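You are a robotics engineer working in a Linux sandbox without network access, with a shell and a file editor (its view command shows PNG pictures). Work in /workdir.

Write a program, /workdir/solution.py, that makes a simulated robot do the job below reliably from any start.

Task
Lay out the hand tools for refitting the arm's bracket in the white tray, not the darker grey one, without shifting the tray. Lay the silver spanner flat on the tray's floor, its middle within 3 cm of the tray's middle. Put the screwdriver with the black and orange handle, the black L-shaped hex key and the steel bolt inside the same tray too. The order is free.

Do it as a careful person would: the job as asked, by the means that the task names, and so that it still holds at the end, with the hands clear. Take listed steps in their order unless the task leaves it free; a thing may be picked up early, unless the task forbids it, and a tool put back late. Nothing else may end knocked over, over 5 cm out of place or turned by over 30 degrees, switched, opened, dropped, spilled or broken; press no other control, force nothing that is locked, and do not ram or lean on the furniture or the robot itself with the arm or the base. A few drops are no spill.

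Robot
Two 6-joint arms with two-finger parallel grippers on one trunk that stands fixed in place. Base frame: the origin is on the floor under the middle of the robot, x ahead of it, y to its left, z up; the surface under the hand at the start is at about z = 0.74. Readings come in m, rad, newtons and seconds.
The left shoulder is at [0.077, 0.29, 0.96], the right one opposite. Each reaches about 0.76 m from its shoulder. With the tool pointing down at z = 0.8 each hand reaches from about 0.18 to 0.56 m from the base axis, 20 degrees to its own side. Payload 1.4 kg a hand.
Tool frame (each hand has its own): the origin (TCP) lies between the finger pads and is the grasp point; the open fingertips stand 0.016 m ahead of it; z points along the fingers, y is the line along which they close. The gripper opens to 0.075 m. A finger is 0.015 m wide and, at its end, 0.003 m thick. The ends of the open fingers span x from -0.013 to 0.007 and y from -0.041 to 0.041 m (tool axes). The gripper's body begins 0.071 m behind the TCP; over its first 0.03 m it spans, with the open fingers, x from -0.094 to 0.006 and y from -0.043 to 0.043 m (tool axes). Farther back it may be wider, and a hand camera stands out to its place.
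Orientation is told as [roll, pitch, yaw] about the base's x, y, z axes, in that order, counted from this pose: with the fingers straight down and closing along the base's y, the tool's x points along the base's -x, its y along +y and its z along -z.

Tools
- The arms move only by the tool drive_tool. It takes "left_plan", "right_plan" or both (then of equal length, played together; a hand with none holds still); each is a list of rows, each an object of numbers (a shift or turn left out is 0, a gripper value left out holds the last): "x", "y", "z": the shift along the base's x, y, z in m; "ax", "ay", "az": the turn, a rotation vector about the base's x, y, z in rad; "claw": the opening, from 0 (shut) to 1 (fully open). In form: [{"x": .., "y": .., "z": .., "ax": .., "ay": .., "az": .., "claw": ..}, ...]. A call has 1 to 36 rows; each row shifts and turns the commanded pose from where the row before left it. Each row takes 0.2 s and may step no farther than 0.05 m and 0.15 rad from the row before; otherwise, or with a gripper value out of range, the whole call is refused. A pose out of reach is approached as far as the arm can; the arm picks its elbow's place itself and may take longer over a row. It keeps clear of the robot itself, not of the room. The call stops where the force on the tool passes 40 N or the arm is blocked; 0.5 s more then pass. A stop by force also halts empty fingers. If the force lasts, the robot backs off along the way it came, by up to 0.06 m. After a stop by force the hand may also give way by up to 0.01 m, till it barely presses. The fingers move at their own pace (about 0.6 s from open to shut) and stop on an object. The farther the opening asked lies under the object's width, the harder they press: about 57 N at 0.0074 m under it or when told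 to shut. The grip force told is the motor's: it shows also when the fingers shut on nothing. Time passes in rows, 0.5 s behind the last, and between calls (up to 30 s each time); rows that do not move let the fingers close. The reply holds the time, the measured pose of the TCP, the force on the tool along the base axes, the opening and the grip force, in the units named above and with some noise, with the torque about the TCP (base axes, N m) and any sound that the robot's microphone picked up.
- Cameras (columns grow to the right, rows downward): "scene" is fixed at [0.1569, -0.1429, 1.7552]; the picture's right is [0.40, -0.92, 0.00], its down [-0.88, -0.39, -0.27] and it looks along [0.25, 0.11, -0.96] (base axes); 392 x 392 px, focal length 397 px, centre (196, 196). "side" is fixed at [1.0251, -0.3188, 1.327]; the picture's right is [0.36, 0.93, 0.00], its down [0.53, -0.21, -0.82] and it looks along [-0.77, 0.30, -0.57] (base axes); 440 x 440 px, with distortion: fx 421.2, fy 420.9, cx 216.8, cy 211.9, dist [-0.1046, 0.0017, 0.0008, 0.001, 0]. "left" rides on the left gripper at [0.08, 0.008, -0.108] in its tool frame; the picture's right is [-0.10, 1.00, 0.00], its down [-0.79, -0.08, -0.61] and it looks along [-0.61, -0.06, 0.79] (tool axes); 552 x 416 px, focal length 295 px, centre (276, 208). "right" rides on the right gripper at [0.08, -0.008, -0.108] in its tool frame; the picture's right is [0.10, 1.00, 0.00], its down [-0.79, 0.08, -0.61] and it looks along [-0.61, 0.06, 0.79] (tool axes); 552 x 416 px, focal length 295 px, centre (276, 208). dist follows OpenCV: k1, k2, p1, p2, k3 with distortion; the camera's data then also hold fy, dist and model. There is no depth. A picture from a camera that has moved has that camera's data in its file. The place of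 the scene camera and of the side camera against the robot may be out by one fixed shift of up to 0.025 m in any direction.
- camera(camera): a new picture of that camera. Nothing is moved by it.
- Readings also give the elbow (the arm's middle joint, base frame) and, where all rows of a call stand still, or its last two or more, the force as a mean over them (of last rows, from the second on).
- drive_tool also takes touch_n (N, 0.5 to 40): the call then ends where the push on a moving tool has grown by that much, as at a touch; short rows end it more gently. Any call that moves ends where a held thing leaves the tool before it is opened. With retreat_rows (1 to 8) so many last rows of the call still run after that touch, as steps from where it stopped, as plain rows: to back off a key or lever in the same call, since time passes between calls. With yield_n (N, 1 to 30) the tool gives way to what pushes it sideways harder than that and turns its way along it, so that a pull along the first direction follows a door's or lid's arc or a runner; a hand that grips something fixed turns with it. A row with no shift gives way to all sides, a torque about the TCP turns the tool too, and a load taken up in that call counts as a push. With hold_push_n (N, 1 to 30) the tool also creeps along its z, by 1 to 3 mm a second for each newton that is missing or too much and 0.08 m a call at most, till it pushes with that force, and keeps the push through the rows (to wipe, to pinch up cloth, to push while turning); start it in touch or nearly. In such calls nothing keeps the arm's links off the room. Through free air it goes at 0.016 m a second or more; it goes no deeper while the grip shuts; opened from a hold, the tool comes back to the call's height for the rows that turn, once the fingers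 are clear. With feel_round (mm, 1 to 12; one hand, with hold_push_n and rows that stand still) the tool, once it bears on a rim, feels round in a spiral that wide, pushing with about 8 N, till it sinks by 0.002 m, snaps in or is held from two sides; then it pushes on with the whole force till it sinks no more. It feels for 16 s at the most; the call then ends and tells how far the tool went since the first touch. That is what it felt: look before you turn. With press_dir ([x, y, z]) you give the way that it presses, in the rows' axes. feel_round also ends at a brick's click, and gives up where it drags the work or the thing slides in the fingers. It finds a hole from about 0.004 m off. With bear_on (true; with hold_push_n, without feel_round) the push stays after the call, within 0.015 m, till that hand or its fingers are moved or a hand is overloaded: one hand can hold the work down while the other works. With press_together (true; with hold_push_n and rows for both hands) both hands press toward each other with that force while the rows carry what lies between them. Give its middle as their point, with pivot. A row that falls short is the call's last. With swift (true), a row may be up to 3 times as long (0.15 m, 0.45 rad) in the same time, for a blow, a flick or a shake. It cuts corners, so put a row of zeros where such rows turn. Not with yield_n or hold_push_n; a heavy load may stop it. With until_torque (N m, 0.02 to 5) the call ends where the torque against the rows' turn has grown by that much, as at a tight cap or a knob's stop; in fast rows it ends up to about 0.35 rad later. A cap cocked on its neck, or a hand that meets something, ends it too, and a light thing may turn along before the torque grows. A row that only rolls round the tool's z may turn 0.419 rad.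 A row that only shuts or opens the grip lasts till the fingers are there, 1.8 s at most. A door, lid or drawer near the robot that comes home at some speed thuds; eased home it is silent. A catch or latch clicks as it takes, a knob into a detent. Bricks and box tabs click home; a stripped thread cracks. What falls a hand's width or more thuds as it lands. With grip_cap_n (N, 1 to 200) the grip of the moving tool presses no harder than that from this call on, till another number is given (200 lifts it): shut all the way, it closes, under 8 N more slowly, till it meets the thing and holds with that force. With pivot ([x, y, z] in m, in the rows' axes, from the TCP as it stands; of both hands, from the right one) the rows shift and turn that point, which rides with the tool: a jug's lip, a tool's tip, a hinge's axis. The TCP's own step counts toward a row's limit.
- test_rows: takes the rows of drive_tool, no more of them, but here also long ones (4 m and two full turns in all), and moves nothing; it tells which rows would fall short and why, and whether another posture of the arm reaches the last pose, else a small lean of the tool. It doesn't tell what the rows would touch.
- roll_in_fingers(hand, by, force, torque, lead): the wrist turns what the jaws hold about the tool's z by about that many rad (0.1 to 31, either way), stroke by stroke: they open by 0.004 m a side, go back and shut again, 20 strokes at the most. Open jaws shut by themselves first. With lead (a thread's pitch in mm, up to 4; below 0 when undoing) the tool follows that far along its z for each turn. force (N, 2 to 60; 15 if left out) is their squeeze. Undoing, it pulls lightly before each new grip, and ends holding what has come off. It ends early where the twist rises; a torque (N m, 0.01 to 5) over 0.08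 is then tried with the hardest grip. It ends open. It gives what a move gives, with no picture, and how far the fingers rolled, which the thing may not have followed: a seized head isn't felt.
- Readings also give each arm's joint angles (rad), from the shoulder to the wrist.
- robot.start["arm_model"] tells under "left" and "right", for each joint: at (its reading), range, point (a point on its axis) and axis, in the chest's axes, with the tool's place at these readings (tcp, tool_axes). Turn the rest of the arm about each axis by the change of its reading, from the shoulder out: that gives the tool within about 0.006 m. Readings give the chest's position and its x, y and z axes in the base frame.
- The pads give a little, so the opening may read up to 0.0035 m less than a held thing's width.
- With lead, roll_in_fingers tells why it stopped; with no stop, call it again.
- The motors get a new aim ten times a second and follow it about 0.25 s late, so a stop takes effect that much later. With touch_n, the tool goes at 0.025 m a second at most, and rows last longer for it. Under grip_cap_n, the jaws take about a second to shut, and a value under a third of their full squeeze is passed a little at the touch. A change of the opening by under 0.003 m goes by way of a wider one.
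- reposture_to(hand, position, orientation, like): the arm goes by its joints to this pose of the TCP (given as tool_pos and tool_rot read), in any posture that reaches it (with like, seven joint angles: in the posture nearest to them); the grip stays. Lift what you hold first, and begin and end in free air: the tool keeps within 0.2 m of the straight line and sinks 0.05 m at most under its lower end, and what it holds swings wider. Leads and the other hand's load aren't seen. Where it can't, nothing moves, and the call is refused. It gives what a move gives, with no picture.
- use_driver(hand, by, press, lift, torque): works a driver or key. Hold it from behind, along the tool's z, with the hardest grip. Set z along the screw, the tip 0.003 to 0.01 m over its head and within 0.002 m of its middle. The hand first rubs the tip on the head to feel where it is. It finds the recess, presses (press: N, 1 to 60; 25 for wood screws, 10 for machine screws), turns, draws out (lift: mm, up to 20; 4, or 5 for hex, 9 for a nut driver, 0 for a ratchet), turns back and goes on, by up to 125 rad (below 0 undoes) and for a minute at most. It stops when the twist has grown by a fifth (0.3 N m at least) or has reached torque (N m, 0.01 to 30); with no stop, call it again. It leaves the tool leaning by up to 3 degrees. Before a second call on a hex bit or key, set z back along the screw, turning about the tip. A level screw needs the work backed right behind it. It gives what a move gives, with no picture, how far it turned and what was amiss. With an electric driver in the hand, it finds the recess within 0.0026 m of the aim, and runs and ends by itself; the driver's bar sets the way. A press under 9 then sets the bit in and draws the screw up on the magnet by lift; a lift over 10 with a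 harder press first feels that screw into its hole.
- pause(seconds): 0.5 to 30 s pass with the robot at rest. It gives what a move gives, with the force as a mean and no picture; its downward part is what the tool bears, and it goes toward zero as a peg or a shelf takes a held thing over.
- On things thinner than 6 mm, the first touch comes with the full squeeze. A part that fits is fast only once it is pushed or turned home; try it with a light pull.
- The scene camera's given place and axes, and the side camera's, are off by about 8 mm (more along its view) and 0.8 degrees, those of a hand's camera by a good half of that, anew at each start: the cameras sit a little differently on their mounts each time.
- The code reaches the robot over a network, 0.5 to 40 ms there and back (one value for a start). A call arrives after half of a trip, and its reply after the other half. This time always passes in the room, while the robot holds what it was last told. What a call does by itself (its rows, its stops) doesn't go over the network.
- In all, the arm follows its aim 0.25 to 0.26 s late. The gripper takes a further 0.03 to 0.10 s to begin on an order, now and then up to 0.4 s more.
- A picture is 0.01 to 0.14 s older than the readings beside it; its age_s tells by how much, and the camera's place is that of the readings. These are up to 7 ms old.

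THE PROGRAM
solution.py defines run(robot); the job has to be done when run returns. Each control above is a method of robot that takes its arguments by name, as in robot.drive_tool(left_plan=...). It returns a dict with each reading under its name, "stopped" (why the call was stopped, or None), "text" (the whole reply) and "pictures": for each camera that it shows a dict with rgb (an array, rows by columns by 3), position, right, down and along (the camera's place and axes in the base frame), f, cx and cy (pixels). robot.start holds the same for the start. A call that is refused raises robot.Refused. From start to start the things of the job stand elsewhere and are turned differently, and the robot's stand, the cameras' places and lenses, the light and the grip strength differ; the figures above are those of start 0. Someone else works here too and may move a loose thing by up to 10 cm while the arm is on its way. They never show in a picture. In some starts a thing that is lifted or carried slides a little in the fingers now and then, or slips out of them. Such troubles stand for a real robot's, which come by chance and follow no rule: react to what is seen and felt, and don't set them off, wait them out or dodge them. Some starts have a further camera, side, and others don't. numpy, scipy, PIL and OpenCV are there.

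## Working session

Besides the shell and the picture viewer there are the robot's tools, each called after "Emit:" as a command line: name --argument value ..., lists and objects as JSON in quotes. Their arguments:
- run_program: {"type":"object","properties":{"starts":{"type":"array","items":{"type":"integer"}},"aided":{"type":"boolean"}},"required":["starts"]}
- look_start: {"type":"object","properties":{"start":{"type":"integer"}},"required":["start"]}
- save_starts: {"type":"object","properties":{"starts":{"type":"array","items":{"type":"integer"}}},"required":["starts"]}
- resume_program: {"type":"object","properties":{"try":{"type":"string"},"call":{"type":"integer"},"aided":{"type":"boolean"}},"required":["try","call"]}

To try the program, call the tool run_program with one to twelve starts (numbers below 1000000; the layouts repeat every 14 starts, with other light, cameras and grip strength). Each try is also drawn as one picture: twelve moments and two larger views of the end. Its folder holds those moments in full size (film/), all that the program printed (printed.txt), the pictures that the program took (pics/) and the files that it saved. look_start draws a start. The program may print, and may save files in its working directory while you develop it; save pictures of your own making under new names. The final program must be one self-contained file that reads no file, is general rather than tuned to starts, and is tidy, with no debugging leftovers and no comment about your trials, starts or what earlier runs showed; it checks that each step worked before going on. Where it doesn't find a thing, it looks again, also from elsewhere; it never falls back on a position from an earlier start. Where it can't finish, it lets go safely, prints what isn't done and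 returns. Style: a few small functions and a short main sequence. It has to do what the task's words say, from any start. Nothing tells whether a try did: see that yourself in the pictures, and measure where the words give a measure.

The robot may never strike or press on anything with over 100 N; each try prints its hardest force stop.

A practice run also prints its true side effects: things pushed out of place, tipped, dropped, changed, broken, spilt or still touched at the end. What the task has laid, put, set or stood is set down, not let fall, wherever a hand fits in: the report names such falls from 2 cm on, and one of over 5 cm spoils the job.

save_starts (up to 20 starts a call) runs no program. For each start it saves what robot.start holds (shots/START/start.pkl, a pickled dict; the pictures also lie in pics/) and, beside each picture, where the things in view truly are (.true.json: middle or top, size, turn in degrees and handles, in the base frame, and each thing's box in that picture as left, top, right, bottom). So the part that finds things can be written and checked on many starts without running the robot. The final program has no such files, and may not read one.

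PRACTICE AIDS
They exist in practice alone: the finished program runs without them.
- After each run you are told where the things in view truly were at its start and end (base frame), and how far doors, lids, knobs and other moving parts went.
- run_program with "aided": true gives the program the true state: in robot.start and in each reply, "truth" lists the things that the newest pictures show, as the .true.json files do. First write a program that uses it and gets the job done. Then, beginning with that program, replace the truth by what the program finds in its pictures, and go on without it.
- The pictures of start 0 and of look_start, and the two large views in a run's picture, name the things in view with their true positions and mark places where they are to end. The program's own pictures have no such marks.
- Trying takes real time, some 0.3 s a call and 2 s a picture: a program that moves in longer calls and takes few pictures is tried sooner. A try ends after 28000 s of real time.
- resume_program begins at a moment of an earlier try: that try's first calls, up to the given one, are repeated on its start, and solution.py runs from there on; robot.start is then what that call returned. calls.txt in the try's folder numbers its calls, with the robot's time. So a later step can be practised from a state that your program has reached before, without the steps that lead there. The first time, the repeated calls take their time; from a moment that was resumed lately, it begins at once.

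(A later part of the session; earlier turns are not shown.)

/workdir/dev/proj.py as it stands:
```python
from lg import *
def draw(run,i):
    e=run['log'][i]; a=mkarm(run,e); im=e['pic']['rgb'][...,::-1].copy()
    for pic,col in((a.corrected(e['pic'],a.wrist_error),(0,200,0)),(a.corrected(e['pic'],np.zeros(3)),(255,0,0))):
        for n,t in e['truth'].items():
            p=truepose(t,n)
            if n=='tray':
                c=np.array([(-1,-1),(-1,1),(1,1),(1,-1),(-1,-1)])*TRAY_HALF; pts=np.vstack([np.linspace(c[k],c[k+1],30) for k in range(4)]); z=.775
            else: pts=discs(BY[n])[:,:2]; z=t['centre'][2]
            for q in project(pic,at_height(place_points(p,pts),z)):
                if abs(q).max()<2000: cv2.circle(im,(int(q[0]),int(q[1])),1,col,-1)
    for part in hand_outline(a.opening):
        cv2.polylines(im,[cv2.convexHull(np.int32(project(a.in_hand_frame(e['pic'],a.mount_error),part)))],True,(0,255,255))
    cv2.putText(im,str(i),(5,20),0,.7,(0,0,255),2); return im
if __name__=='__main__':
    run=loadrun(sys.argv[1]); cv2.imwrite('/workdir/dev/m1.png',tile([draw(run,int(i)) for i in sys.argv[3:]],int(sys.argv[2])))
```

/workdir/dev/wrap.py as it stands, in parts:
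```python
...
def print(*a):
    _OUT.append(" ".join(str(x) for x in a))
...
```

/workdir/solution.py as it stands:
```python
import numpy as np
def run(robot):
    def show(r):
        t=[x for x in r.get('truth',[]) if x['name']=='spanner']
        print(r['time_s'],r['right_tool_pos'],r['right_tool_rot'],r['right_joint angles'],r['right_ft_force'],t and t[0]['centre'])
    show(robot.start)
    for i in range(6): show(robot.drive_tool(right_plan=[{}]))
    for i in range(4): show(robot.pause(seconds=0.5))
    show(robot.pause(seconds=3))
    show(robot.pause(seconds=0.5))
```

View /workdir/dev/m1.png

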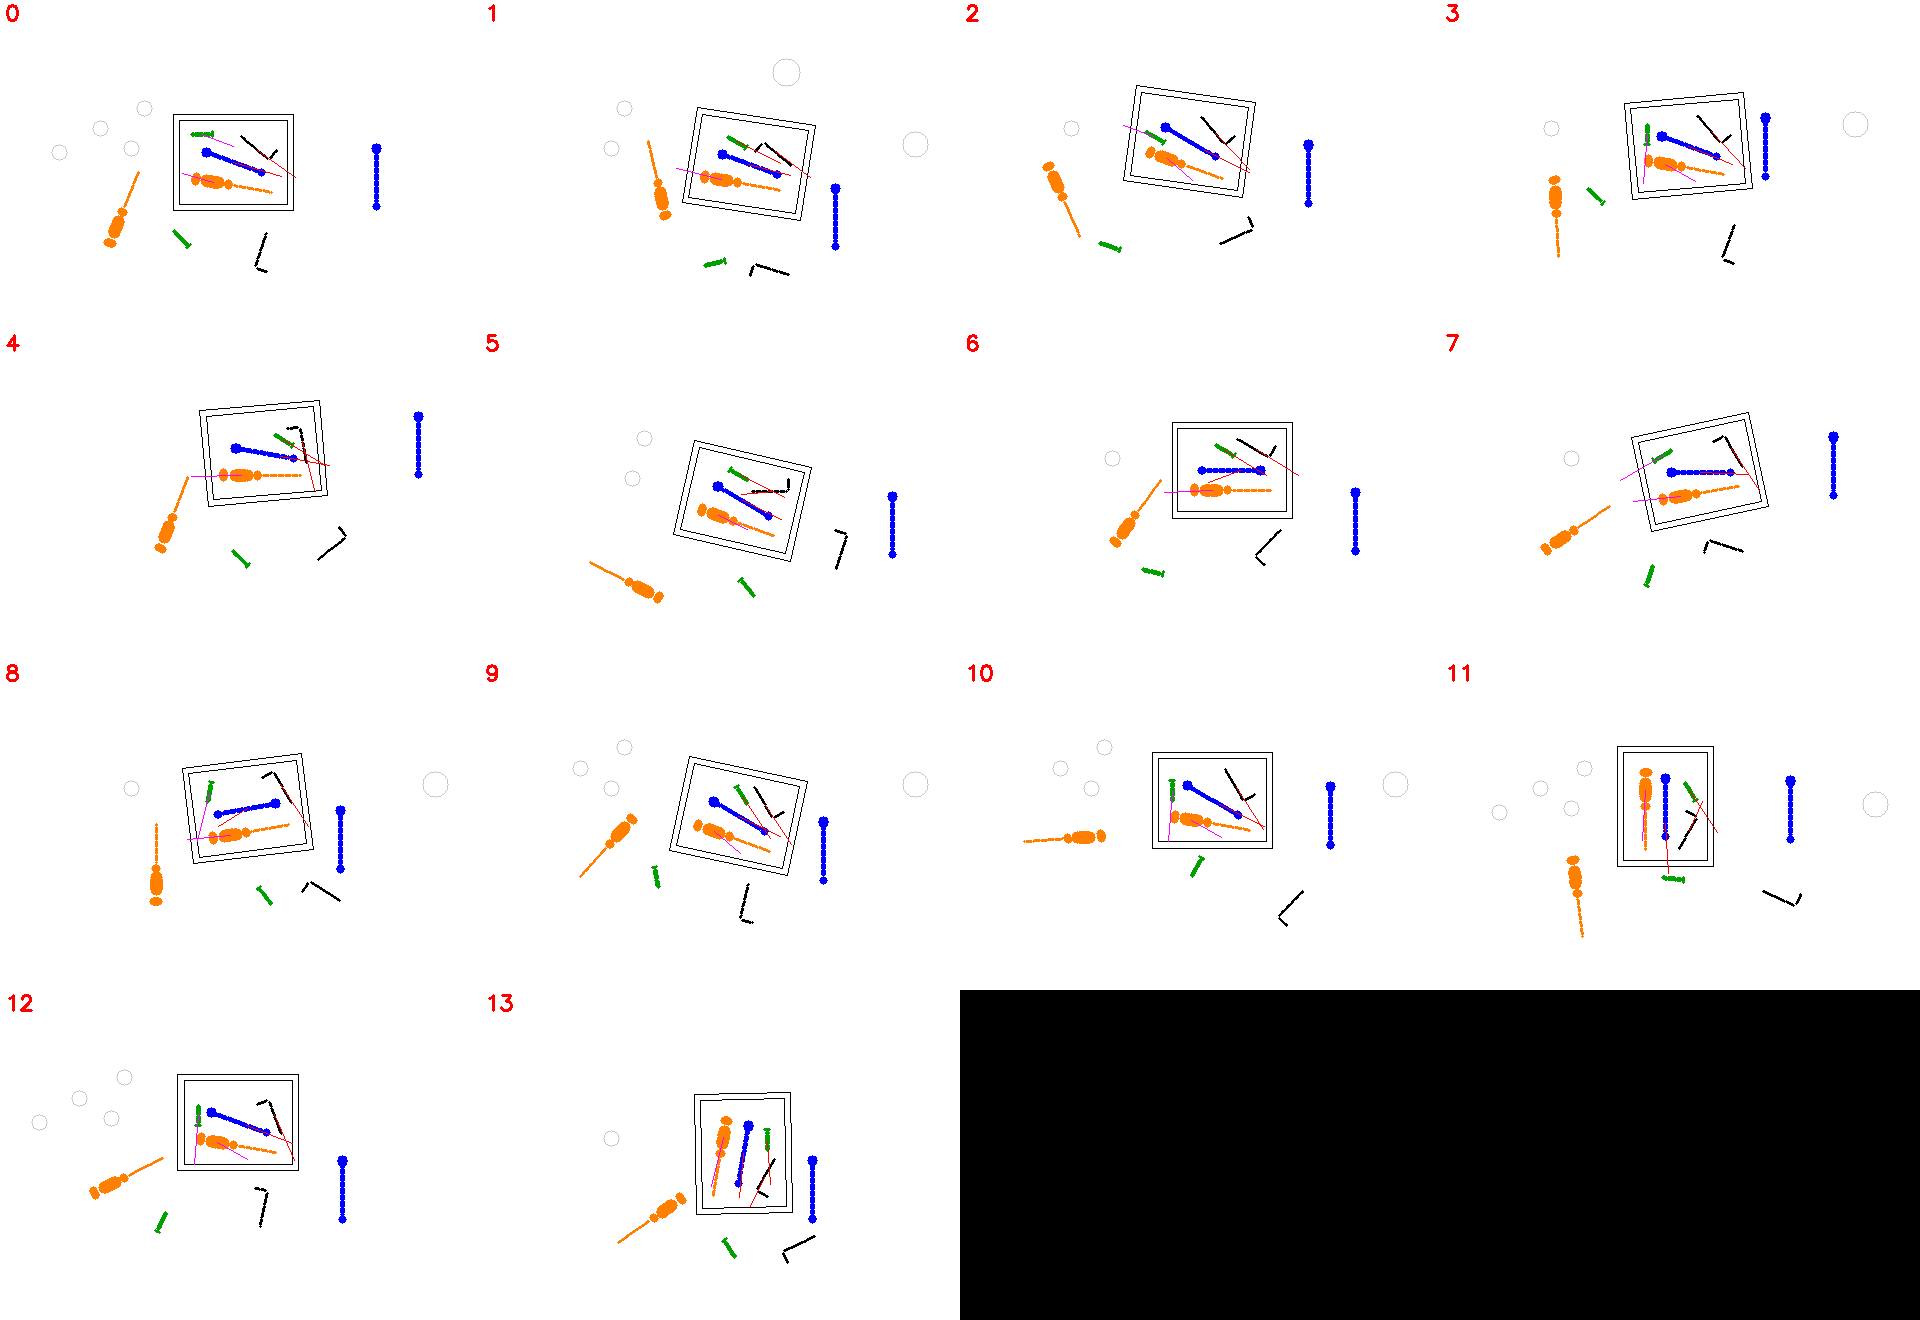

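```bash
cd /workdir && cat core.py dev/wrap.py > solution.py && cat > dev/sm.py <<'E'
import sys,glob,re
for d in sorted(sum([glob.glob(f'/workdir/runs/{a}*/trace.txt') for a in sys.argv[1:]],[])):
    print('==',d.split('/')[-2])
    for l in open(d):
        l=l.rstrip()
        if l.startswith('   #') or l.startswith('      TRUE'): continue
        print(re.sub(r' +',' ',l)[:170])
E
```

```text
(no output)
```

Emit:
run_program --starts '[0,4]' --aided true

```text
start 0: the program ran to its end; ended at 309 s after 272 calls; force stops 0; side effects: spanner was dropped, not set down; spanner was let fall 7 cm into its place; picture: runs/007_start0/film.png
truly, at the start (base frame, m): spanner middle [0.459, -0.34, 0.744], turned 0.0 degrees; white tray top [0.495, 0.017, 0.743], turned 90.0 degrees; cross screwdriver middle [0.377, 0.291, 0.755], turned -22.0 degrees; white tray middle [0.495, 0.017, 0.757], turned 90.0 degrees; hex key middle [0.268, -0.066, 0.742], turned 162.0 degrees; bolt middle [0.303, 0.147, 0.749], turned 44.0 degrees; red wooden block middle [0.53, 0.27, 0.76], turned -110.0 degrees; yellow wooden block middle [0.63, 0.24, 0.76], turned -76.0 degrees; blue wooden block middle [0.58, 0.35, 0.76], turned -93.0 degrees; green wooden block middle [0.52, 0.45, 0.76], turned -59.0 degrees
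truly, at the end (base frame, m): spanner middle [0.502, 0.027, 0.748], turned 61.0 degrees; white tray top [0.498, 0.017, 0.743], turned 90.0 degrees; cross screwdriver middle [0.438, 0.024, 0.759], turned -101.0 degrees; white tray middle [0.498, 0.017, 0.757], turned 90.0 degrees; hex key middle [0.268, -0.066, 0.742], turned 162.0 degrees; bolt middle [0.52, -0.069, 0.753], turned 39.0 degrees; green wooden block middle [0.52, 0.45, 0.76], turned -59.0 degrees; red wooden block middle [0.53, 0.27, 0.76], turned -110.0 degrees; small cup middle [0.539, -0.488, 0.78], turned -110.0 degrees; blue wooden block middle [0.58, 0.35, 0.76], turned -93.0 degrees; yellow corn tub middle [0.53, 0.57, 0.768], turned -60.0 degrees; yellow wooden block middle [0.63, 0.24, 0.76], turned -76.0 degrees
truly, parts that move: yellow pole clamp slides from -547 (shut) to 514 (open) mm: -0 at the start, -0 to -0 on the way, -0 at the end; microphone mute button slides from 0 (shut) to 2 (open) mm: -0 at the start, -0 to -0 on the way, -0 at the end
["not done: ['hex key']"]

start 4: the program ran to its end; ended at 262 s after 238 calls; force stops 0; side effects: none; picture: runs/007_start4/film.png
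truly, at the start (base frame, m): spanner middle [0.614, -0.445, 0.744], turned 0.0 degrees; white tray top [0.592, -0.059, 0.743], turned -85.0 degrees; cross screwdriver middle [0.439, 0.166, 0.755], turned -21.0 degrees; white tray middle [0.592, -0.059, 0.757], turned -85.0 degrees; hex key middle [0.367, -0.222, 0.742], turned -52.0 degrees; bolt middle [0.329, -0.001, 0.749], turned 46.0 degrees; yellow pole clamp middle [0.259, -0.6, 0.618], slid to -0.0 (shut -0.547, open 0.514); clamp thumb screw middle [0.25, -0.63, 0.617], turned to 0.0 degrees (shut 0.0, open 180.0)
truly, at the end (base frame, m): spanner middle [0.584, -0.058, 0.748], turned 82.0 degrees; white tray top [0.589, -0.059, 0.743], turned -85.0 degrees; cross screwdriver middle [0.531, -0.046, 0.759], turned -88.0 degrees; white tray middle [0.589, -0.059, 0.757], turned -85.0 degrees; hex key middle [0.608, -0.148, 0.746], turned 10.0 degrees; bolt middle [0.621, -0.121, 0.753], turned 49.0 degrees; green wooden block middle [0.62, 0.4, 0.76], turned -59.0 degrees; yellow pole clamp middle [0.259, -0.6, 0.618], slid to -0.0 (shut -0.547, open 0.514)
truly, parts that move: yellow pole clamp slides from -547 (shut) to 514 (open) mm: -0 at the start, -0 to -0 on the way, -0 at the end; clamp thumb screw turns from 0 (shut) to 180 (open) degrees: 0 at the start, 0 to 0 on the way, 0 at the end
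['not done: []']
```

```bash
cd /workdir && python3 dev/sm.py 007_start0 | head -120
```

```text
== 007_start0
tray 0.907588 [ 0.475 0.007 -1.5508 1. ] 3.407780994775174 [ 0.496 0.013 -1.5708 1. ]
fit spanner 0.49 [ 0.455 -0.3467 -3.1616 1. ]
fit screwdriver 0.42 [0.5476 0.2587 0.9025 1. ]
fit hex key 0.93 [ 0.2678 -0.0544 2.8274 1. ]
fit bolt 0.8 [0.3136 0.1503 0.733 1. ]
fit spanner 0.86 [ 0.4581 -0.3446 0. 1. ]
fit screwdriver 0.29 [0.5391 0.256 0.8078 1. ]
fit screwdriver 0.39 [ 0.3688 -0.3371 -0.01 1. ]
fit screwdriver 0.31 [ 0.6407 0.2337 -1.5608 1. ]
fit screwdriver 0.57 [ 0.3299 0.3064 -0.4089 1. ]
fit screwdriver 0.57 [ 0.3322 0.308 -0.4089 1. ]
fit screwdriver 0.43 [ 0.5053 0.2812 -0.5236 1. ]
fit screwdriver 0.87 [ 0.3319 0.3128 -0.3889 1. ]
plan spanner right cost 2.32 0 [ 0. 32. 0.] 0.0 [0.496 0.013 1.2217 1. ]
fit spanner 0.94 [ 0.4511 -0.3381 -0.01 1. ]
fit spanner 0.72 [ 0.4456 -0.3381 -0.01 1. ]
down -0.0078
plan spanner right cost 1.61 0 [ 0. 32. 0.] 0.0 [0.496 0.013 1.2217 1. ]
tray (np.float64(0.3595589995243678), array([ 0.498 , 0.096 , -1.6308, 1. ])) [ 0.496 0.013 -1.5708 1. ]
landed -0.0032
fit spanner 0.95 [0.5015 0.0285 1.1917 1. ]
plan screwdriver left cost 0.8 0 [0. 0. 0.] 0.0 [ 0.446 0.063 -1.7453 1. ]
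fit screwdriver 0.98 [ 0.3344 0.3088 -0.3889 1. ]
fit screwdriver 0.62 [ 0.3646 0.3889 -0.2742 1. ]
plan screwdriver left cost 0.92 0 [0. 0. 0.] 0.0 [ 0.446 0.063 -1.7453 1. ]
fit screwdriver 0.96 [ 0.3636 0.3939 -0.2742 1. ]
fit screwdriver 0.95 [ 0.3646 0.3914 -0.2742 1. ]
down -0.0009
plan screwdriver left cost 0.6 0 [0. 0. 0.] 0.0 [ 0.446 0.063 -1.7453 1. ]
tray (np.float64(0.3036515218257904), array([ 0.496 , 0.013 , -1.5575, 1. ])) [ 0.496 0.013 -1.5708 1. ]
landed 0.0023
fit screwdriver 1.05 [ 0.445 0.065 -1.7453 1. ]
plan hex key right cost 1.2 0 [180. 25. 0.] 0.0 [ 0.526 -0.047 -2.4435 1. ]
fit hex key 0.46 [ 0.493 0.1197 -2.8922 1. ]
hex key: it is not where it was expected
fit hex key 0.49 [ 0.4728 0.1001 -1.7902 -1. ]
fit hex key 0.93 [ 0.2669 -0.0543 2.8274 1. ]
plan hex key right cost 1.2 0 [180. 25. 0.] 0.0 [ 0.526 -0.047 -2.4435 1. ]
fit hex key 0.43 [ 0.4941 0.1197 -2.9022 1. ]
hex key: it is not where it was expected
fit hex key 0.56 [ 0.443 0.0951 1.3614 -1. ]
fit hex key 0.93 [ 0.2664 -0.0539 2.8274 1. ]
plan hex key right cost 1.2 0 [180. 25. 0.] 0.0 [ 0.526 -0.047 -2.4435 1. ]
fit hex key 0.44 [ 0.4935 0.1197 -2.9022 1. ]
hex key: it is not where it was expected
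fit hex key 0.48 [ 0.4733 0.1001 -1.775 -1. ]
fit hex key 0.93 [ 0.2669 -0.0539 2.8174 1. ]
plan bolt right cost 1.27 0 [ 0. 25. 0.] 0.0 [ 0.526 -0.067 0.6981 1. ]
fit bolt 0.86 [0.3171 0.1498 0.793 1. ]
fit bolt 0.87 [0.3156 0.1463 0.783 1. ]
down 0.0009
plan bolt right cost 0.54 0 [ 0. 25. 0.] 0.0 [ 0.526 -0.067 0.6981 1. ]
tray (np.float64(0.3668390716409192), array([ 0.543 , 0.012 , -1.6108, 1. ])) [ 0.496 0.013 -1.5708 1. ]
landed -0.0025
fit bolt 0.78 [ 0.529 -0.063 0.6681 1. ]
fit spanner 0.88 [0.5045 0.034 1.2317 1. ]
fit screwdriver 0.92 [ 0.4525 0.085 -1.7853 1. ]
fit hex key 0.5 [0.5234 0.0638 1.2266 1. ]
fit bolt 0.82 [ 0.52 -0.072 0.6381 1. ]
fit hex key 1.03 [ 0.2669 -0.0544 2.8274 1. ]
plan spanner right cost 1.55 -0.022 [ 0. 32. 0.] 0.0 [0.496 0.013 1.0472 1. ]
fit spanner 0.98 [0.5015 0.027 1.1917 1. ]
fit spanner 0.78 [0.499 0.0255 1.2117 1. ]
down -0.0025
plan spanner right cost 0.51 -0.022 [ 0. 32. 0.] 0.0 [0.496 0.013 1.0472 1. ]
tray (np.float64(0.3221947852865579), array([ 0.491 , 0.013 , -1.6375, 1. ])) [ 0.496 0.013 -1.5708 1. ]
landed 0.064
fit spanner 0.95 [0.5005 0.016 1.0272 1. ]
plan hex key right cost 2.14 0 [180. 32. 0.] -12.0 [ 0.546 0.013 -2.0944 1. ]
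fit hex key 0.27 [ 0.4974 0.2165 -0.03 -1. ]
hex key: it is not where it was expected
fit hex key 0.49 [ 0.4767 0.1 -1.7902 -1. ]
fit hex key 0.93 [ 0.2669 -0.0544 2.8274 1. ]
plan hex key right cost 2.14 0 [180. 32. 0.] -12.0 [ 0.546 0.013 -2.0944 1. ]
fit hex key 0.38 [ 0.421 0.0889 -1.5408 -1. ]
hex key: it is not where it was expected
fit hex key 0.49 [ 0.4767 0.1001 -1.7902 -1. ]
fit hex key 0.94 [ 0.2669 -0.0548 2.8274 1. ]
plan hex key right cost 2.14 0 [180. 32. 0.] -12.0 [ 0.546 0.013 -2.0944 1. ]
fit hex key 0.4 [0.4249 0.1524 1.5908 1. ]
hex key: it is not where it was expected
fit hex key 0.5 [ 0.4767 0.0991 -1.795 -1. ]
fit hex key 0.93 [ 0.2664 -0.0539 2.8274 1. ]
fit spanner 0.91 [0.505 0.022 1.0472 1. ]
fit screwdriver 0.92 [ 0.456 0.084 -1.7853 1. ]
fit hex key 0.48 [ 0.4767 0.0991 -1.7802 -1. ]
fit bolt 0.84 [ 0.523 -0.0725 0.6681 1. ]
fit hex key 1.03 [ 0.2669 -0.0544 2.8274 1. ]
not done: ['hex key']
cal {'right': (array([4.4289, 1.3124, 0.5907]), array([ 0.4209, -3.5215, 0.4672])), 'left': (array([ 1.1873, 5.5533, -3.3577]), array([-0.0361, 0.3098, 2.3148]))} cpu 43.
```

```bash
cd /workdir && grep -n "plan spanner" runs/007_start0/trace.txt | head; awk '/plan spanner/{f=1} f' runs/007_start0/trace.txt | cut -c1-200 | head -75
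```

```text
38:plan spanner right cost 2.32 0 [ 0. 32.  0.] 0.0 [0.496  0.013  1.2217 1.    ]
66:plan spanner right cost 1.61 0 [ 0. 32.  0.] 0.0 [0.496  0.013  1.2217 1.    ]
285:plan spanner right cost 1.55 -0.022 [ 0. 32.  0.] 0.0 [0.496  0.013  1.0472 1.    ]
314:plan spanner right cost 0.51 -0.022 [ 0. 32.  0.] 0.0 [0.496  0.013  1.0472 1.    ]
plan spanner right cost 2.32 0 [ 0. 32.  0.] 0.0 [0.496  0.013  1.2217 1.    ]
   #28 t43.9 r 8 [0.1069, 0.016, -0.1615] {} 1.0 -> [0.3776, -0.3464, 0.8326] [0.005, -0.504, -0.003] F [-1.3, -1.2, 2.4] op 0.0749 0.0  
   #30 picture 9 right
fit spanner 0.94 [ 0.4511 -0.3381 -0.01    1.    ]
   #31 t46.5 r 3 [0.0736, 0.008, -0.0255] {} 0.45333333333333337 -> [0.4459, -0.3359, 0.8029] [0.014, -0.48, -0.019] F [-5.1, -0.8, 1.6] op 0.0339 0.1  
   #33 picture 10 right
fit spanner 0.72 [ 0.4456 -0.3381 -0.01    1.    ]
   #34 t48.7 r 1 [-0.0004, -0.0022, -0.012] {}  -> [0.4527, -0.3383, 0.796] [0.004, -0.515, -0.021] F [-4.0, -0.8, 2.7] op 0.0339 0.0  
   #35 t49.5 r 1 [-0.0071, 0.0002, -0.012] {}  -> [0.4446, -0.3383, 0.7832] [0.002, -0.492, -0.023] F [1.7, -0.1, 2.4] op 0.0339 0.1  
   #36 t50.2 r 1 [0.001, 0.0002, -0.0091] {}  -> [0.4465, -0.3381, 0.7746] [0.002, -0.496, -0.023] F [0.4, -0.2, 4.5] op 0.0339 0.2  
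   #37 t51.0 r 1 [-0.0009, -0.0, -0.0062] {}  -> [0.4456, -0.3376, 0.7682] [-0.002, -0.495, -0.016] F [-1.4, -0.1, 3.0] op 0.0339 0.0  
   #38 t51.7 r 1 [0.0, -0.0005, -0.0041] {}  -> [0.4453, -0.3379, 0.7642] [-0.002, -0.501, -0.017] F [-0.5, 0.2, 1.9] op 0.0339 0.0  
   #39 t52.5 r 1 [0.0003, -0.0002, -0.003] {}  -> [0.4432, -0.3386, 0.7594] [0.0, -0.49, -0.021] F [-1.5, 1.1, 1.1] op 0.0339 0.0  
   #40 t53.2 r 1 [0, 0, -0.003] {}  -> [0.4441, -0.3387, 0.7566] [0.0, -0.492, -0.021] F [0.5, 0.6, 2.0] op 0.0339 0.1  
   #41 t53.9 r 1 [0, 0, -0.003] {}  -> [0.4439, -0.3388, 0.7528] [0.0, -0.49, -0.021] F [-1.0, 0.5, 1.4] op 0.0339 0.1  
   #42 t54.7 r 1 [0, 0, -0.003] {}  -> [0.4443, -0.3384, 0.7505] [0.0, -0.492, -0.019] F [0.2, -0.5, 1.0] op 0.0339 0.1  
   #43 t55.4 r 1 [0, 0, -0.003] {}  -> [0.4446, -0.3384, 0.7486] [0.0, -0.49, -0.019] F [-1.1, 0.0, 4.1] op 0.0339 0.0  
   #44 t56.2 r 1 [0, 0, -0.003] {}  -> [0.4446, -0.3384, 0.7485] [0.0, -0.49, -0.019] F [-2.9, 0.1, 8.0] op 0.0339 0.0  
   #45 t56.9 r 1 [0, 0, -0.003] {}  -> [0.4447, -0.3385, 0.7483] [0.002, -0.492, -0.021] F [-4.4, 0.3, 10.2] op 0.0339 0.0  
   #46 t57.7 r 1 [0, 0, -0.003] {}  -> [0.4447, -0.3386, 0.7482] [0.004, -0.492, -0.021] F [-5.0, -1.0, 12.8] op 0.0339 0.2  
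down -0.0078
   #47 t58.4 r 1 [0, 0, 0.004] {}  -> [0.4446, -0.3379, 0.7484] [0.006, -0.492, -0.021] F [-5.7, -0.9, 10.4] op 0.0339 0.1  
   #48 t59.3 r 1 [0, 0, 0] {} 0.0 -> [0.4478, -0.3372, 0.7482] [0.014, -0.506, -0.023] F [-2.0, 0.5, 6.2] op 0.0122 56.0  
      TRUE spanner [0.461, -0.337, 0.744] yaw 0.0 tilt 1 [0.738, 0.749]
   #49 t60.9 r 5 [0.0, 0.0, 0.0778] {}  -> [0.4354, -0.336, 0.8079] [0.014, -0.466, -0.023] F [1.8, -0.3, -4.2] op 0.0122 57.5  
      TRUE spanner [0.448, -0.336, 0.801] yaw 0.0 tilt 3 [0.792, 0.811]
   #50 t61.8 r 2 [0.0, 0.0, 0.0181] {}  -> [0.4357, -0.3366, 0.8256] [0.014, -0.464, -0.024] F [0.0, 0.1, -4.1] op 0.0122 56.7  
      TRUE spanner [0.448, -0.337, 0.819] yaw 0.0 tilt 3 [0.809, 0.828]
plan spanner right cost 1.61 0 [ 0. 32.  0.] 0.0 [0.496  0.013  1.2217 1.    ]
   #51 t66.8 r 18 [0.0603, 0.3496, 0.0004] {}  -> [0.5025, 0.0073, 0.8351] [0.023, -0.522, 1.206] F [-5.9, -3.7, -0.5] op 0.0122 57.3  
      TRUE spanner [0.505, 0.025, 0.826] yaw 71.0 tilt 2 [0.819, 0.833]
   #53 picture 11 right
tray (np.float64(0.3595589995243678), array([ 0.498 ,  0.096 , -1.6308,  1.    ])) [ 0.496   0.013  -1.5708  1.    ]
   #54 t68.8 r 1 [-0.0065, 0.0056, -0.012] {}  -> [0.4967, 0.0145, 0.8256] [0.035, -0.506, 1.22] F [-11.6, -6.6, 0.1] op 0.0122 56.8  
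      TRUE spanner [0.499, 0.032, 0.816] yaw 72.0 tilt 2 [0.808, 0.824]
   #55 t69.5 r 1 [-0.0007, -0.0015, -0.012] {}  -> [0.4972, 0.0149, 0.8167] [0.03, -0.51, 1.222] F [1.7, 1.3, 1.5] op 0.0122 56.8  
      TRUE spanner [0.5, 0.033, 0.807] yaw 72.0 tilt 2 [0.799, 0.815]
   #56 t70.3 r 1 [-0.0012, -0.0019, -0.012] {}  -> [0.495, 0.0116, 0.8032] [0.035, -0.492, 1.211] F [-0.4, 0.3, 1.7] op 0.0122 56.8  
      TRUE spanner [0.497, 0.029, 0.794] yaw 71.0 tilt 3 [0.784, 0.803]
   #57 t71.0 r 1 [0.001, 0.0014, -0.012] {}  -> [0.4961, 0.013, 0.7923] [0.024, -0.506, 1.215] F [2.6, 1.1, 1.3] op 0.0122 56.7  
      TRUE spanner [0.499, 0.031, 0.783] yaw 71.0 tilt 3 [0.775, 0.791]
   #58 t71.8 r 1 [-0.0001, 0.0, -0.0111] {}  -> [0.4944, 0.0115, 0.777] [0.038, -0.494, 1.208] F [-2.7, -1.6, 1.1] op 0.0122 57.1  
      TRUE spanner [0.496, 0.03, 0.767] yaw 71.0 tilt 3 [0.758, 0.777]
   #59 t72.6 r 1 [0.0016, 0.0015, -0.006] {}  -> [0.4987, 0.0139, 0.7721] [0.024, -0.512, 1.213] F [5.3, 3.4, -0.6] op 0.0122 56.7  
      TRUE spanner [0.5, 0.032, 0.763] yaw 71.0 tilt 3 [0.755, 0.771]
   #60 t73.4 r 1 [-0.0027, -0.0009, -0.0044] {}  -> [0.4966, 0.0138, 0.7695] [0.031, -0.508, 1.213] F [1.6, 0.9, 0.3] op 0.0122 57.1  
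      TRUE spanner [0.499, 0.032, 0.76] yaw 72.0 tilt 2 [0.752, 0.768]
   #61 t74.1 r 1 [-0.0006, -0.0008, -0.0035] {}  -> [0.4943, 0.0127, 0.7647] [0.039, -0.497, 1.213] F [-2.6, -1.3, -0.6] op 0.0122 57.3  
      TRUE spanner [0.496, 0.03, 0.755] yaw 72.0 tilt 3 [0.746, 0.764]
   #62 t74.8 r 1 [0, 0, -0.003] {}  -> [0.494, 0.0122, 0.7623] [0.042, -0.494, 1.211] F [-3.3, -2.1, 2.2] op 0.0122 57.1  
      TRUE spanner [0.496, 0.03, 0.753] yaw 72.0 tilt 3 [0.744, 0.762]
   #63 t75.6 r 1 [0, 0, -0.003] {}  -> [0.4945, 0.0123, 0.7602] [0.04, -0.497, 1.213] F [-5.0, -2.2, 1.1] op 0.0122 56.7  
      TRUE spanner [0.496, 0.03, 0.751] yaw 72.0 tilt 3 [0.742, 0.76]
   #64 t76.3 r 1 [0, 0, -0.003] {}  -> [0.496, 0.013, 0.7595] [0.035, -0.503, 1.215] F [-3.1, -1.6, 1.0] op 0.0122 56.5  
      TRUE spanner [0.498, 0.031, 0.75] yaw 72.0 tilt 3 [0.742, 0.759]
   #65 t77.1 r 1 [0, 0, -0.003] {}  -> [0.4972, 0.0148, 0.7588] [0.032, -0.509, 1.218] F [-2.4, -0.9, 2.2] op 0.0122 57.0  
      TRUE spanner [0.499, 0.033, 0.75] yaw 72.0 tilt 2 [0.742, 0.758]
   #66 t77.8 r 1 [0, 0, -0.003] {}  -> [0.4985, 0.016, 0.7577] [0.028, -0.517, 1.22] F [-1.1, 0.0, 2.3] op 0.0122 57.4  
      TRUE spanner [0.501, 0.034, 0.749] yaw 72.0 tilt 2 [0.742, 0.756]
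   #67 t78.6 r 1 [0, 0, -0.003] {}  -> [0.4995, 0.0169, 0.7567] [0.026, -0.522, 1.221] F [-4.6, -2.4, 2.6] op 0.0122 56.8  
   #68 t79.3 r 1 [0, 0, -0.003] {}  -> [0.5006, 0.0178, 0.7562] [0.025, -0.529, 1.221] F [1.7, 1.2, 2.4] op 0.0122 56.7  
      TRUE spanner [0.503, 0.037, 0.748] yaw 72.0 tilt 2 [0.742, 0.754]
   #69 t80.1 r 1 [0, 0, -0.003] {}  -> [0.5006, 0.0179, 0.7558] [0.025, -0.529, 1.223] F [-4.7, -1.9, 5.2] op 0.0122 57.0  
landed -0.0032
   #70 t80.8 r 1 [0, 0, 0.004] {}  -> [0.5006, 0.0181, 0.7564] [0.023, -0.529, 1.223] F [1.8, 0.0, 3.0] op 0.0122 57.1  
   #71 t81.7 r 1 [0, 0, 0] {} 0.34666666666666673 -> [0.5016, 0.0191, 0.7564] [0.019, -0.532, 1.225] F [-1.8, -1.7, 3.3] op 0.0263 0.1  
   #72 t83.3 r 5 [0.0, 0.0, 0.0696] {}  -> [0.4919, 0.0126, 0.7999] [0.052, -0.494, 1.21] F [0.8, 0.2, -2.4] op 0.0263 0.1  
      TRUE spanner [0.501, 0.036, 0.748] yaw 71.0 tilt 1 [0.742, 0.753]
   #73 t84.2 r 2 [0.0, 0.0, 0.0261] {}  -> [0.4915, 0.0119, 0.8257] [0.054, -0.492, 1.209] F [-0.1, 0.1, -1.9] op 0.0263 0.2  
   #74 t85.4 r 3 [-0.0223, -0.0726, -0.0008] {} 1.0 -> [0.4716, -0.0592, 0.8322] [0.032, -0.506, 1.211] F [7.0, 2.7, -0.8] op 0.0749 0.1  
   #76 picture 12 right
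fit spanner 0.95 [0.5015 0.0285 1.1917 1.    ]
plan screwdriver left cost 0.8 0 [0. 0. 0.] 0.0 [ 0.446   0.063  -1.7453  1.    ]
   #77 t91.6 r 20 [-0.2015, -0.3005, 0.158] {} 1.0 -> [0.27, -0.3566, 0.9912] [0.009, 0.059, 0.005] F [-1.1, 0.6, -3.3] op 0.0749 0.0  
   #78 t93.3 l 6 [0.0327, -0.0389, -0.1312] {} 1.0 -> [0.3057, 0.3224, 0.8598] [-0.002, -0.012, -0.424] F [1.1, 0.0, 1.5] op 0.075 0.1  
```

```bash
cd /workdir && sed -n 300,335p runs/007_start0/trace.txt | cut -c1-200; echo ...; grep -n -A8 "plan hex key" runs/007_start0/trace.txt | head -14 | cut -c1-330
```

```text
   #220 t245.5 r 1 [0, 0, -0.003] {}  -> [0.4889, 0.0037, 0.7567] [0.039, -0.492, 1.204] F [-2.2, -1.8, 2.9] op 0.0342 0.3  
   #221 t246.3 r 1 [0, 0, -0.003] {}  -> [0.4889, 0.0039, 0.7565] [0.039, -0.492, 1.204] F [-5.3, -3.4, 4.4] op 0.0342 0.2  
   #222 t247.0 r 1 [0, 0, -0.003] {}  -> [0.4894, 0.004, 0.7565] [0.038, -0.494, 1.204] F [-4.6, -2.9, 5.8] op 0.0342 0.2  
down -0.0025
   #223 t247.8 r 1 [0, 0, 0.004] {}  -> [0.4892, 0.0042, 0.7569] [0.038, -0.494, 1.204] F [-3.1, -2.1, 4.0] op 0.0342 0.3  
   #224 t248.7 r 1 [0, 0, 0] {} 0.0 -> [0.49, 0.006, 0.7564] [0.04, -0.506, 1.197] F [-3.2, -1.3, 2.5] op 0.0117 56.8  
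      TRUE spanner [0.498, 0.04, 0.748] yaw 70.0 tilt 1 [0.742, 0.753]
      TRUE screwdriver [0.438, 0.024, 0.759] yaw -101.0 tilt 22 [0.738, 0.78]
      TRUE tray [0.498, 0.017, 0.757] yaw 90.0 tilt 0 [0.74, 0.775]
      TRUE bolt [0.52, -0.069, 0.753] yaw 39.0 tilt 0 [0.744, 0.761]
   #225 t250.2 r 5 [0.0, 0.0, 0.0696] {}  -> [0.4826, 0.0008, 0.8014] [0.068, -0.469, 1.184] F [-0.7, -0.7, -1.7] op 0.0117 57.4  
      TRUE spanner [0.49, 0.034, 0.79] yaw 70.0 tilt 3 [0.781, 0.799]
   #226 t251.2 r 2 [0.0, 0.0, 0.0246] {}  -> [0.4831, 0.0003, 0.8253] [0.07, -0.466, 1.183] F [-1.0, 0.5, -2.9] op 0.0117 56.7  
      TRUE spanner [0.49, 0.034, 0.814] yaw 70.0 tilt 3 [0.804, 0.823]
plan spanner right cost 0.51 -0.022 [ 0. 32.  0.] 0.0 [0.496  0.013  1.0472 1.    ]
   #227 t252.3 r 3 [0.0019, -0.0064, 0.0007] {}  -> [0.4874, -0.0065, 0.829] [0.016, -0.501, 1.049] F [6.8, 3.2, -2.4] op 0.0116 56.8  
      TRUE spanner [0.5, 0.025, 0.82] yaw 61.0 tilt 1 [0.814, 0.825]
   #229 picture 36 right
tray (np.float64(0.3221947852865579), array([ 0.491 ,  0.013 , -1.6375,  1.    ])) [ 0.496   0.013  -1.5708  1.    ]
   #230 t254.3 r 1 [-0.0019, 0.0002, -0.012] {}  -> [0.4869, -0.0055, 0.8247] [0.006, -0.508, 1.047] F [3.3, 1.8, 0.5] op 0.0116 56.7  
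      TRUE spanner [0.5, 0.026, 0.816] yaw 61.0 tilt 1 [0.811, 0.822]
   #231 t255.0 r 1 [0, 0, -0.003] {}  -> [0.4873, -0.0051, 0.8237] [0.006, -0.51, 1.047] F [2.3, 0.9, 0.4] op 0.0116 56.8  
   #232 t255.8 r 1 [0, 0, -0.003] {}  -> [0.4877, -0.0049, 0.8228] [0.005, -0.513, 1.047] F [-7.0, -4.3, -0.1] op 0.0116 56.9  
   #233 t256.5 r 1 [0, 0, -0.003] {}  -> [0.4886, -0.0042, 0.823] [0.002, -0.518, 1.047] F [0.7, 0.1, 1.3] op 0.0116 56.8  
      TRUE spanner [0.502, 0.027, 0.815] yaw 61.0 tilt 2 [0.81, 0.821]
landed 0.064
   #234 t257.3 r 1 [0, 0, 0.004] {}  -> [0.4887, -0.0043, 0.8231] [0.002, -0.518, 1.047] F [-0.7, -0.8, 0.0] op 0.0116 57.2  
   #235 t258.0 r 1 [0, 0, 0] {} 0.34666666666666673 -> [0.4886, -0.0039, 0.8216] [0.0, -0.522, 1.047] F [2.6, 0.8, -0.3] op 0.0258 0.0  
      TRUE spanner [0.502, 0.027, 0.748] yaw 61.0 tilt 1 [0.742, 0.753]
   #236 t259.1 r 3 [-0.0318, -0.051, 0.0033] {} 1.0 -> [0.4578, -0.0523, 0.8226] [0.035, -0.495, 1.035] F [6.0, 2.7, -0.9] op 0.075 0.0  
   #238 picture 37 right
fit spanner 0.95 [0.5005 0.016  1.0272 1.    ]
plan hex key right cost 2.14 0 [180.  32.   0.] -12.0 [ 0.546   0.013  -2.0944  1.    ]
   #239 t264.8 r 17 [-0.2655, 0.0223, 0.0025] {} 1.0 -> [0.208, -0.0357, 0.8314] [-0.056, -0.59, -0.253] F [1.1, -3.9, 0.7] op 0.075 0.1  ["right hand out of reach, approached as far as the arm can: r
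   #241 picture 38 right
fit hex key 0.27 [ 0.4974  0.2165 -0.03   -1.    ]
...
181:plan hex key right cost 1.2 0 [180.  25.   0.] 0.0 [ 0.526  -0.047  -2.4435  1.    ]
182-   #129 t143.5 l 19 [-0.1827, 0.2721, 0.13] {} 1.0 -> [0.2718, 0.3625, 0.9913] [0.009, -0.005, -0.056] F [2.2, -0.6, -0.7] op 0.0748 0.0  
183-   #130 t146.8 r 14 [-0.0682, 0.3236, -0.1572] {} 1.0 -> [0.2022, -0.037, 0.8371] [-0.059, -0.444, -0.328] F [0.4, -3.4, -0.1] op 0.0749 0.1  
184-   #132 picture 19 right
185-fit hex key 0.46 [ 0.493   0.1197 -2.8922  1.    ]
186-hex key: it is not where it was expected
187-   #133 t151.1 r 10 [0.1878, -0.1132, 0.1225] {} 1.0 -> [0.3877, -0.1494, 0.9605] [-0.037, 0.044, -0.01] F [-9.4, -2.6, -3.8] op 0.0749 0.0  
188-   #135 picture 20 right
189-fit hex key 0.49 [ 0.4728  0.1001 -1.7902 -1.    ]
--
193:plan hex key right cost 1.2 0 [180.  25.   0.] 0.0 [ 0.526  -0.047  -2.4435  1.    ]
194-   #139 t158.9 r 9 [-0.0539, 0.1367, -0.1538] {} 1.0 -> [0.1999, -0.0359, 0.8375] [-0.059, -0.438, -0.317] F [0.4, -4.9, 1.0] op 0.0749 0.1  
195-   #141 picture 22 right
196-fit hex key 0.43 [ 0.4941  0.1197 -2.9022  1.    ]
```

```bash
cd /workdir && python3 dev/sm.py 007_start4 | cut -c1-130; grep -c . runs/007_start4/trace.txt; grep -n "TRUE tray" runs/007_start4/trace.txt runs/007_start0/trace.txt
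```

```text
== 007_start4
tray 0.8233764 [ 0.615 -0.045 -1.5041 1. ] 2.3492477027818173 [ 0.579 -0.062 -1.4975 1. ]
fit spanner 0.51 [ 0.4802 -0.1135 1.5708 1. ]
fit screwdriver 0.61 [ 0.3911 0.1751 -0.3242 1. ]
fit hex key 0.61 [ 0.2857 -0.3548 1.5308 1. ]
fit bolt 0.8 [0.3358 0.0073 0.7978 1. ]
fit spanner 0.84 [ 0.6108 -0.445 0. 1. ]
fit screwdriver 0.47 [ 0.3926 0.1723 -0.3589 1. ]
fit hex key 0.73 [ 0.3586 -0.2359 -0.9172 1. ]
fit screwdriver 0.32 [ 0.7253 -0.6221 2.7674 1. ]
fit screwdriver 0.42 [0.637 0.2008 0.8825 1. ]
fit screwdriver 0.84 [ 0.3914 0.1813 -0.3889 1. ]
plan spanner right cost 4.19 -0.022 [ 0. 32. 0.] -12.0 [ 0.579 -0.062 1.3963 1. ]
fit spanner 0.97 [ 0.6098 -0.4485 -0.03 1. ]
fit spanner 0.85 [ 0.6128 -0.4455 -0.02 1. ]
down 0.0004
plan spanner right cost 3.2 -0.022 [ 0. 32. 0.] -12.0 [ 0.579 -0.062 1.3963 1. ]
tray (np.float64(0.5022862922833978), array([ 0.583 , 0.017 , -1.4975, 1. ])) [ 0.579 -0.062 -1.4975 1. ]
landed 0.0038
fit spanner 0.95 [ 0.585 -0.0615 1.3963 1. ]
plan screwdriver left cost 1.78 0 [ 0. 25. 0.] 12.0 [ 0.5247 -0.0058 -1.5708 1. ]
fit screwdriver 0.74 [ 0.3999 0.1783 -0.3689 1. ]
fit screwdriver 0.77 [ 0.4009 0.1768 -0.3689 1. ]
down 0.0
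plan screwdriver left cost 1.23 0 [ 0. 25. 0.] 12.0 [ 0.5247 -0.0058 -1.5708 1. ]
tray (np.float64(0.275816939584128), array([ 0.686 , -0.136 , -1.6308, 1. ])) [ 0.579 -0.062 -1.4975 1. ]
landed 0.0069
fit screwdriver 0.99 [ 0.5322 -0.0133 -1.5508 1. ]
plan hex key right cost 2.02 0 [ 0. 32. 0.] 0.0 [ 0.6162 -0.1595 0.1745 1. ]
fit hex key 1.0 [ 0.3616 -0.2344 -0.9072 1. ]
fit hex key 0.92 [ 0.3611 -0.2354 -0.9072 1. ]
down -0.0009
hex key: it is not in the fingers
fit hex key 0.82 [ 0.4192 -0.22 -0.753 1. ]
plan hex key right cost 2.07 0 [ 0. 32. 0.] 0.0 [ 0.6162 -0.1595 0.1745 1. ]
fit hex key 0.99 [ 0.4227 -0.22 -0.763 1. ]
fit hex key 0.92 [ 0.4227 -0.2215 -0.753 1. ]
down -0.0008
plan hex key right cost 1.32 0 [ 0. 32. 0.] 0.0 [ 0.6162 -0.1595 0.1745 1. ]
tray (np.float64(0.3668692167699858), array([ 0.592 , -0.057 , -1.5108, 1. ])) [ 0.579 -0.062 -1.4975 1. ]
landed 0.0017
fit hex key 1.0 [ 0.6252 -0.158 0.1745 1. ]
plan bolt right cost 2.7 0 [ 0. 32. 0.] -12.0 [ 0.6226 -0.1089 0.8727 1. ]
fit bolt 0.87 [0.3368 0.0148 0.7978 1. ]
fit bolt 0.88 [0.3338 0.0123 0.8178 1. ]
down 0.0021
plan bolt right cost 1.98 0 [ 0. 32. 0.] -12.0 [ 0.6226 -0.1089 0.8727 1. ]
tray (np.float64(0.3007855883593256), array([ 0.671 , -0.048 , -1.4775, 1. ])) [ 0.579 -0.062 -1.4975 1. ]
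landed 0.0027
fit bolt 0.81 [ 0.6336 -0.1049 0.8727 1. ]
fit spanner 0.61 [ 0.5885 -0.059 1.3663 1. ]
fit screwdriver 0.56 [ 0.5302 0.0092 -1.5608 1. ]
fit hex key 0.94 [ 0.6217 -0.1625 0.1645 1. ]
fit bolt 0.84 [ 0.6231 -0.1194 0.8427 1. ]
fit spanner 0.64 [ 0.588 -0.0575 1.3863 1. ]
fit screwdriver 0.47 [ 0.5342 0.0042 -1.6208 1. ]
fit spanner 0.43 [ 0.5376 -0.1166 1.5708 1. ]
fit screwdriver 0.71 [ 0.5292 -0.0003 -1.5508 1. ]
fit spanner 0.3 [ 0.7315 0.2917 -3.0669 1. ]
fit spanner 0.84 [ 0.5705 -0.057 1.3763 1. ]
not done: []
cal {'right': (array([2.8162, 1.0034, 4.9065]), array([-0.5397, -0.2377, 2.8064])), 'left': (array([12.7899, -3.1956, -7.81 ]), ar
336
runs/007_start4/trace.txt:4:      TRUE tray [0.592, -0.059, 0.757] yaw -85.0 tilt 0 [0.74, 0.775]
runs/007_start4/trace.txt:155:      TRUE tray [0.589, -0.059, 0.757] yaw -85.0 tilt 0 [0.74, 0.775]
runs/007_start0/trace.txt:4:      TRUE tray [0.495, 0.017, 0.757] yaw 90.0 tilt 0 [0.74, 0.775]
runs/007_start0/trace.txt:308:      TRUE tray [0.498, 0.017, 0.757] yaw 90.0 tilt 0 [0.74, 0.775]
```

```bash
cd /workdir && grep -n -B1 "TRUE spanner\|TRUE screwdriver" runs/005_start0/trace.txt | tail -12 | cut -c1-200; echo; grep -n -B3 -A1 "TRUE screwdriver" runs/007_start0/trace.txt | sed -n 6,12p | cut -c1-170; grep -n -B3 -A1 "TRUE hex key" runs/007_start4/trace.txt | sed -n 6,12p | cut -c1-170;  grep "out of reach" runs/007_start*/trace.txt | cut -c150-520 | head -3; python3 dev/proj.py 007_start0 2 19 38 2>&1 | tail -1
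```

```text
115:      TRUE screwdriver [0.543, 0.018, 0.817] yaw 71.0 tilt 7 [0.795, 0.838]
116-   #89 t132.0 l 7 [-0.0025, -0.0032, -0.052] {'touch_n': 9}  -> [0.5215, -0.0344, 0.8132] [-0.171, -0.03, 1.183] F [-3.8, 1.6, -1.6] op 0.0321 56.3 stopped in row 2 (left hand): the force on the t
117:      TRUE screwdriver [0.541, 0.019, 0.811] yaw 71.0 tilt 7 [0.79, 0.833]
--
120-   #91 t133.9 l 1 [0, 0, 0] {} 0.6133333333333334 -> [0.5221, -0.0345, 0.8158] [-0.173, -0.03, 1.185] F [-3.0, 1.1, 0.1] op 0.046 0.2  
121:      TRUE screwdriver [0.56, 0.016, 0.759] yaw 74.0 tilt 63 [0.734, 0.785]
122-   #92 t134.7 l 1 [0.0, 0.0, 0.0152] {}  -> [0.5222, -0.035, 0.8323] [-0.181, -0.028, 1.183] F [-3.4, 2.4, -1.1] op 0.046 0.0  
123:      TRUE screwdriver [0.56, 0.016, 0.759] yaw 74.0 tilt 65 [0.733, 0.785]
--
558-   #490 t630.9 l 3 [0.015, 0.0324, -0.0534] {} 0.5333333333333333 -> [0.4458, 0.0931, 0.8104] [-0.012, -0.005, 0.993] F [-3.0, 0.9, 1.9] op 0.04 0.0  
559:      TRUE spanner [0.466, -0.004, 0.748] yaw 70.0 tilt 1 [0.742, 0.753]
560:      TRUE spanner [0.452, -0.015, 0.748] yaw 70.0 tilt 1 [0.742, 0.753]

113-   #80 picture 13 left
114-fit screwdriver 0.98 [ 0.3344  0.3088 -0.3889  1.    ]
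115-   #81 t95.9 l 3 [0.0288, -0.0136, -0.0538] {} 0.72 -> [0.329, 0.3089, 0.8043] [-0.005, 0.0, -0.437] F [-4.1, 0.0, 0.9] op 0.0539 0.0  
116:      TRUE screwdriver [0.405, 0.366, 0.755] yaw -13.0 tilt 65 [0.728, 0.781]
117:      TRUE screwdriver [0.409, 0.376, 0.755] yaw -17.0 tilt 22 [0.734, 0.776]
118-   #83 picture 14 left
--
--
169-fit hex key 0.92 [ 0.3611 -0.2354 -0.9072  1.    ]
170-   #122 t142.0 r 1 [-0.0011, -0.0009, -0.012] {}  -> [0.3647, -0.2328, 0.7983] [0.044, -0.546, -0.97] F [-0.5, 0.7, 2.7] op 0.0269 0.1  
171-   #123 t142.7 r 1 [-0.0036, -0.0026, -0.012] {}  -> [0.3598, -0.2348, 0.7861] [0.03, -0.545, -0.964] F [0.4, 1.4, 2.2] op 0.0269 0.1  
172:      TRUE hex key [0.415, -0.21, 0.742] yaw -45.0 tilt 0 [0.74, 0.745]
173-   #124 t143.4 r 1 [0.0013, -0.0006, -0.01] {}  -> [0.3618, -0.2341, 0.7758] [0.035, -0.546, -0.965] F [0.1, 0.0, 2.7] op 0.0269 0.1  
174:      TRUE hex key [0.426, -0.207, 0.742] yaw -43.0 tilt 0 [0.74, 0.745]
 op 0.075 0.1  ["right hand out of reach, approached as far as the arm can: row 16 (row 16: the arm would meet the robot's body; short by 0.008 m and 0.035 rad)"]
7] op 0.075 0.5  ["right hand out of reach, approached as far as the arm can: row 10 (row 10: the arm would meet the robot's body; short by 0.014 m and 0.052 rad)"]
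.9] op 0.075 0.5  ["right hand out of reach, approached as far as the arm can: row 10 (row 10: the arm would meet the robot's body; short by 0.014 m and 0.052 rad)"]
```

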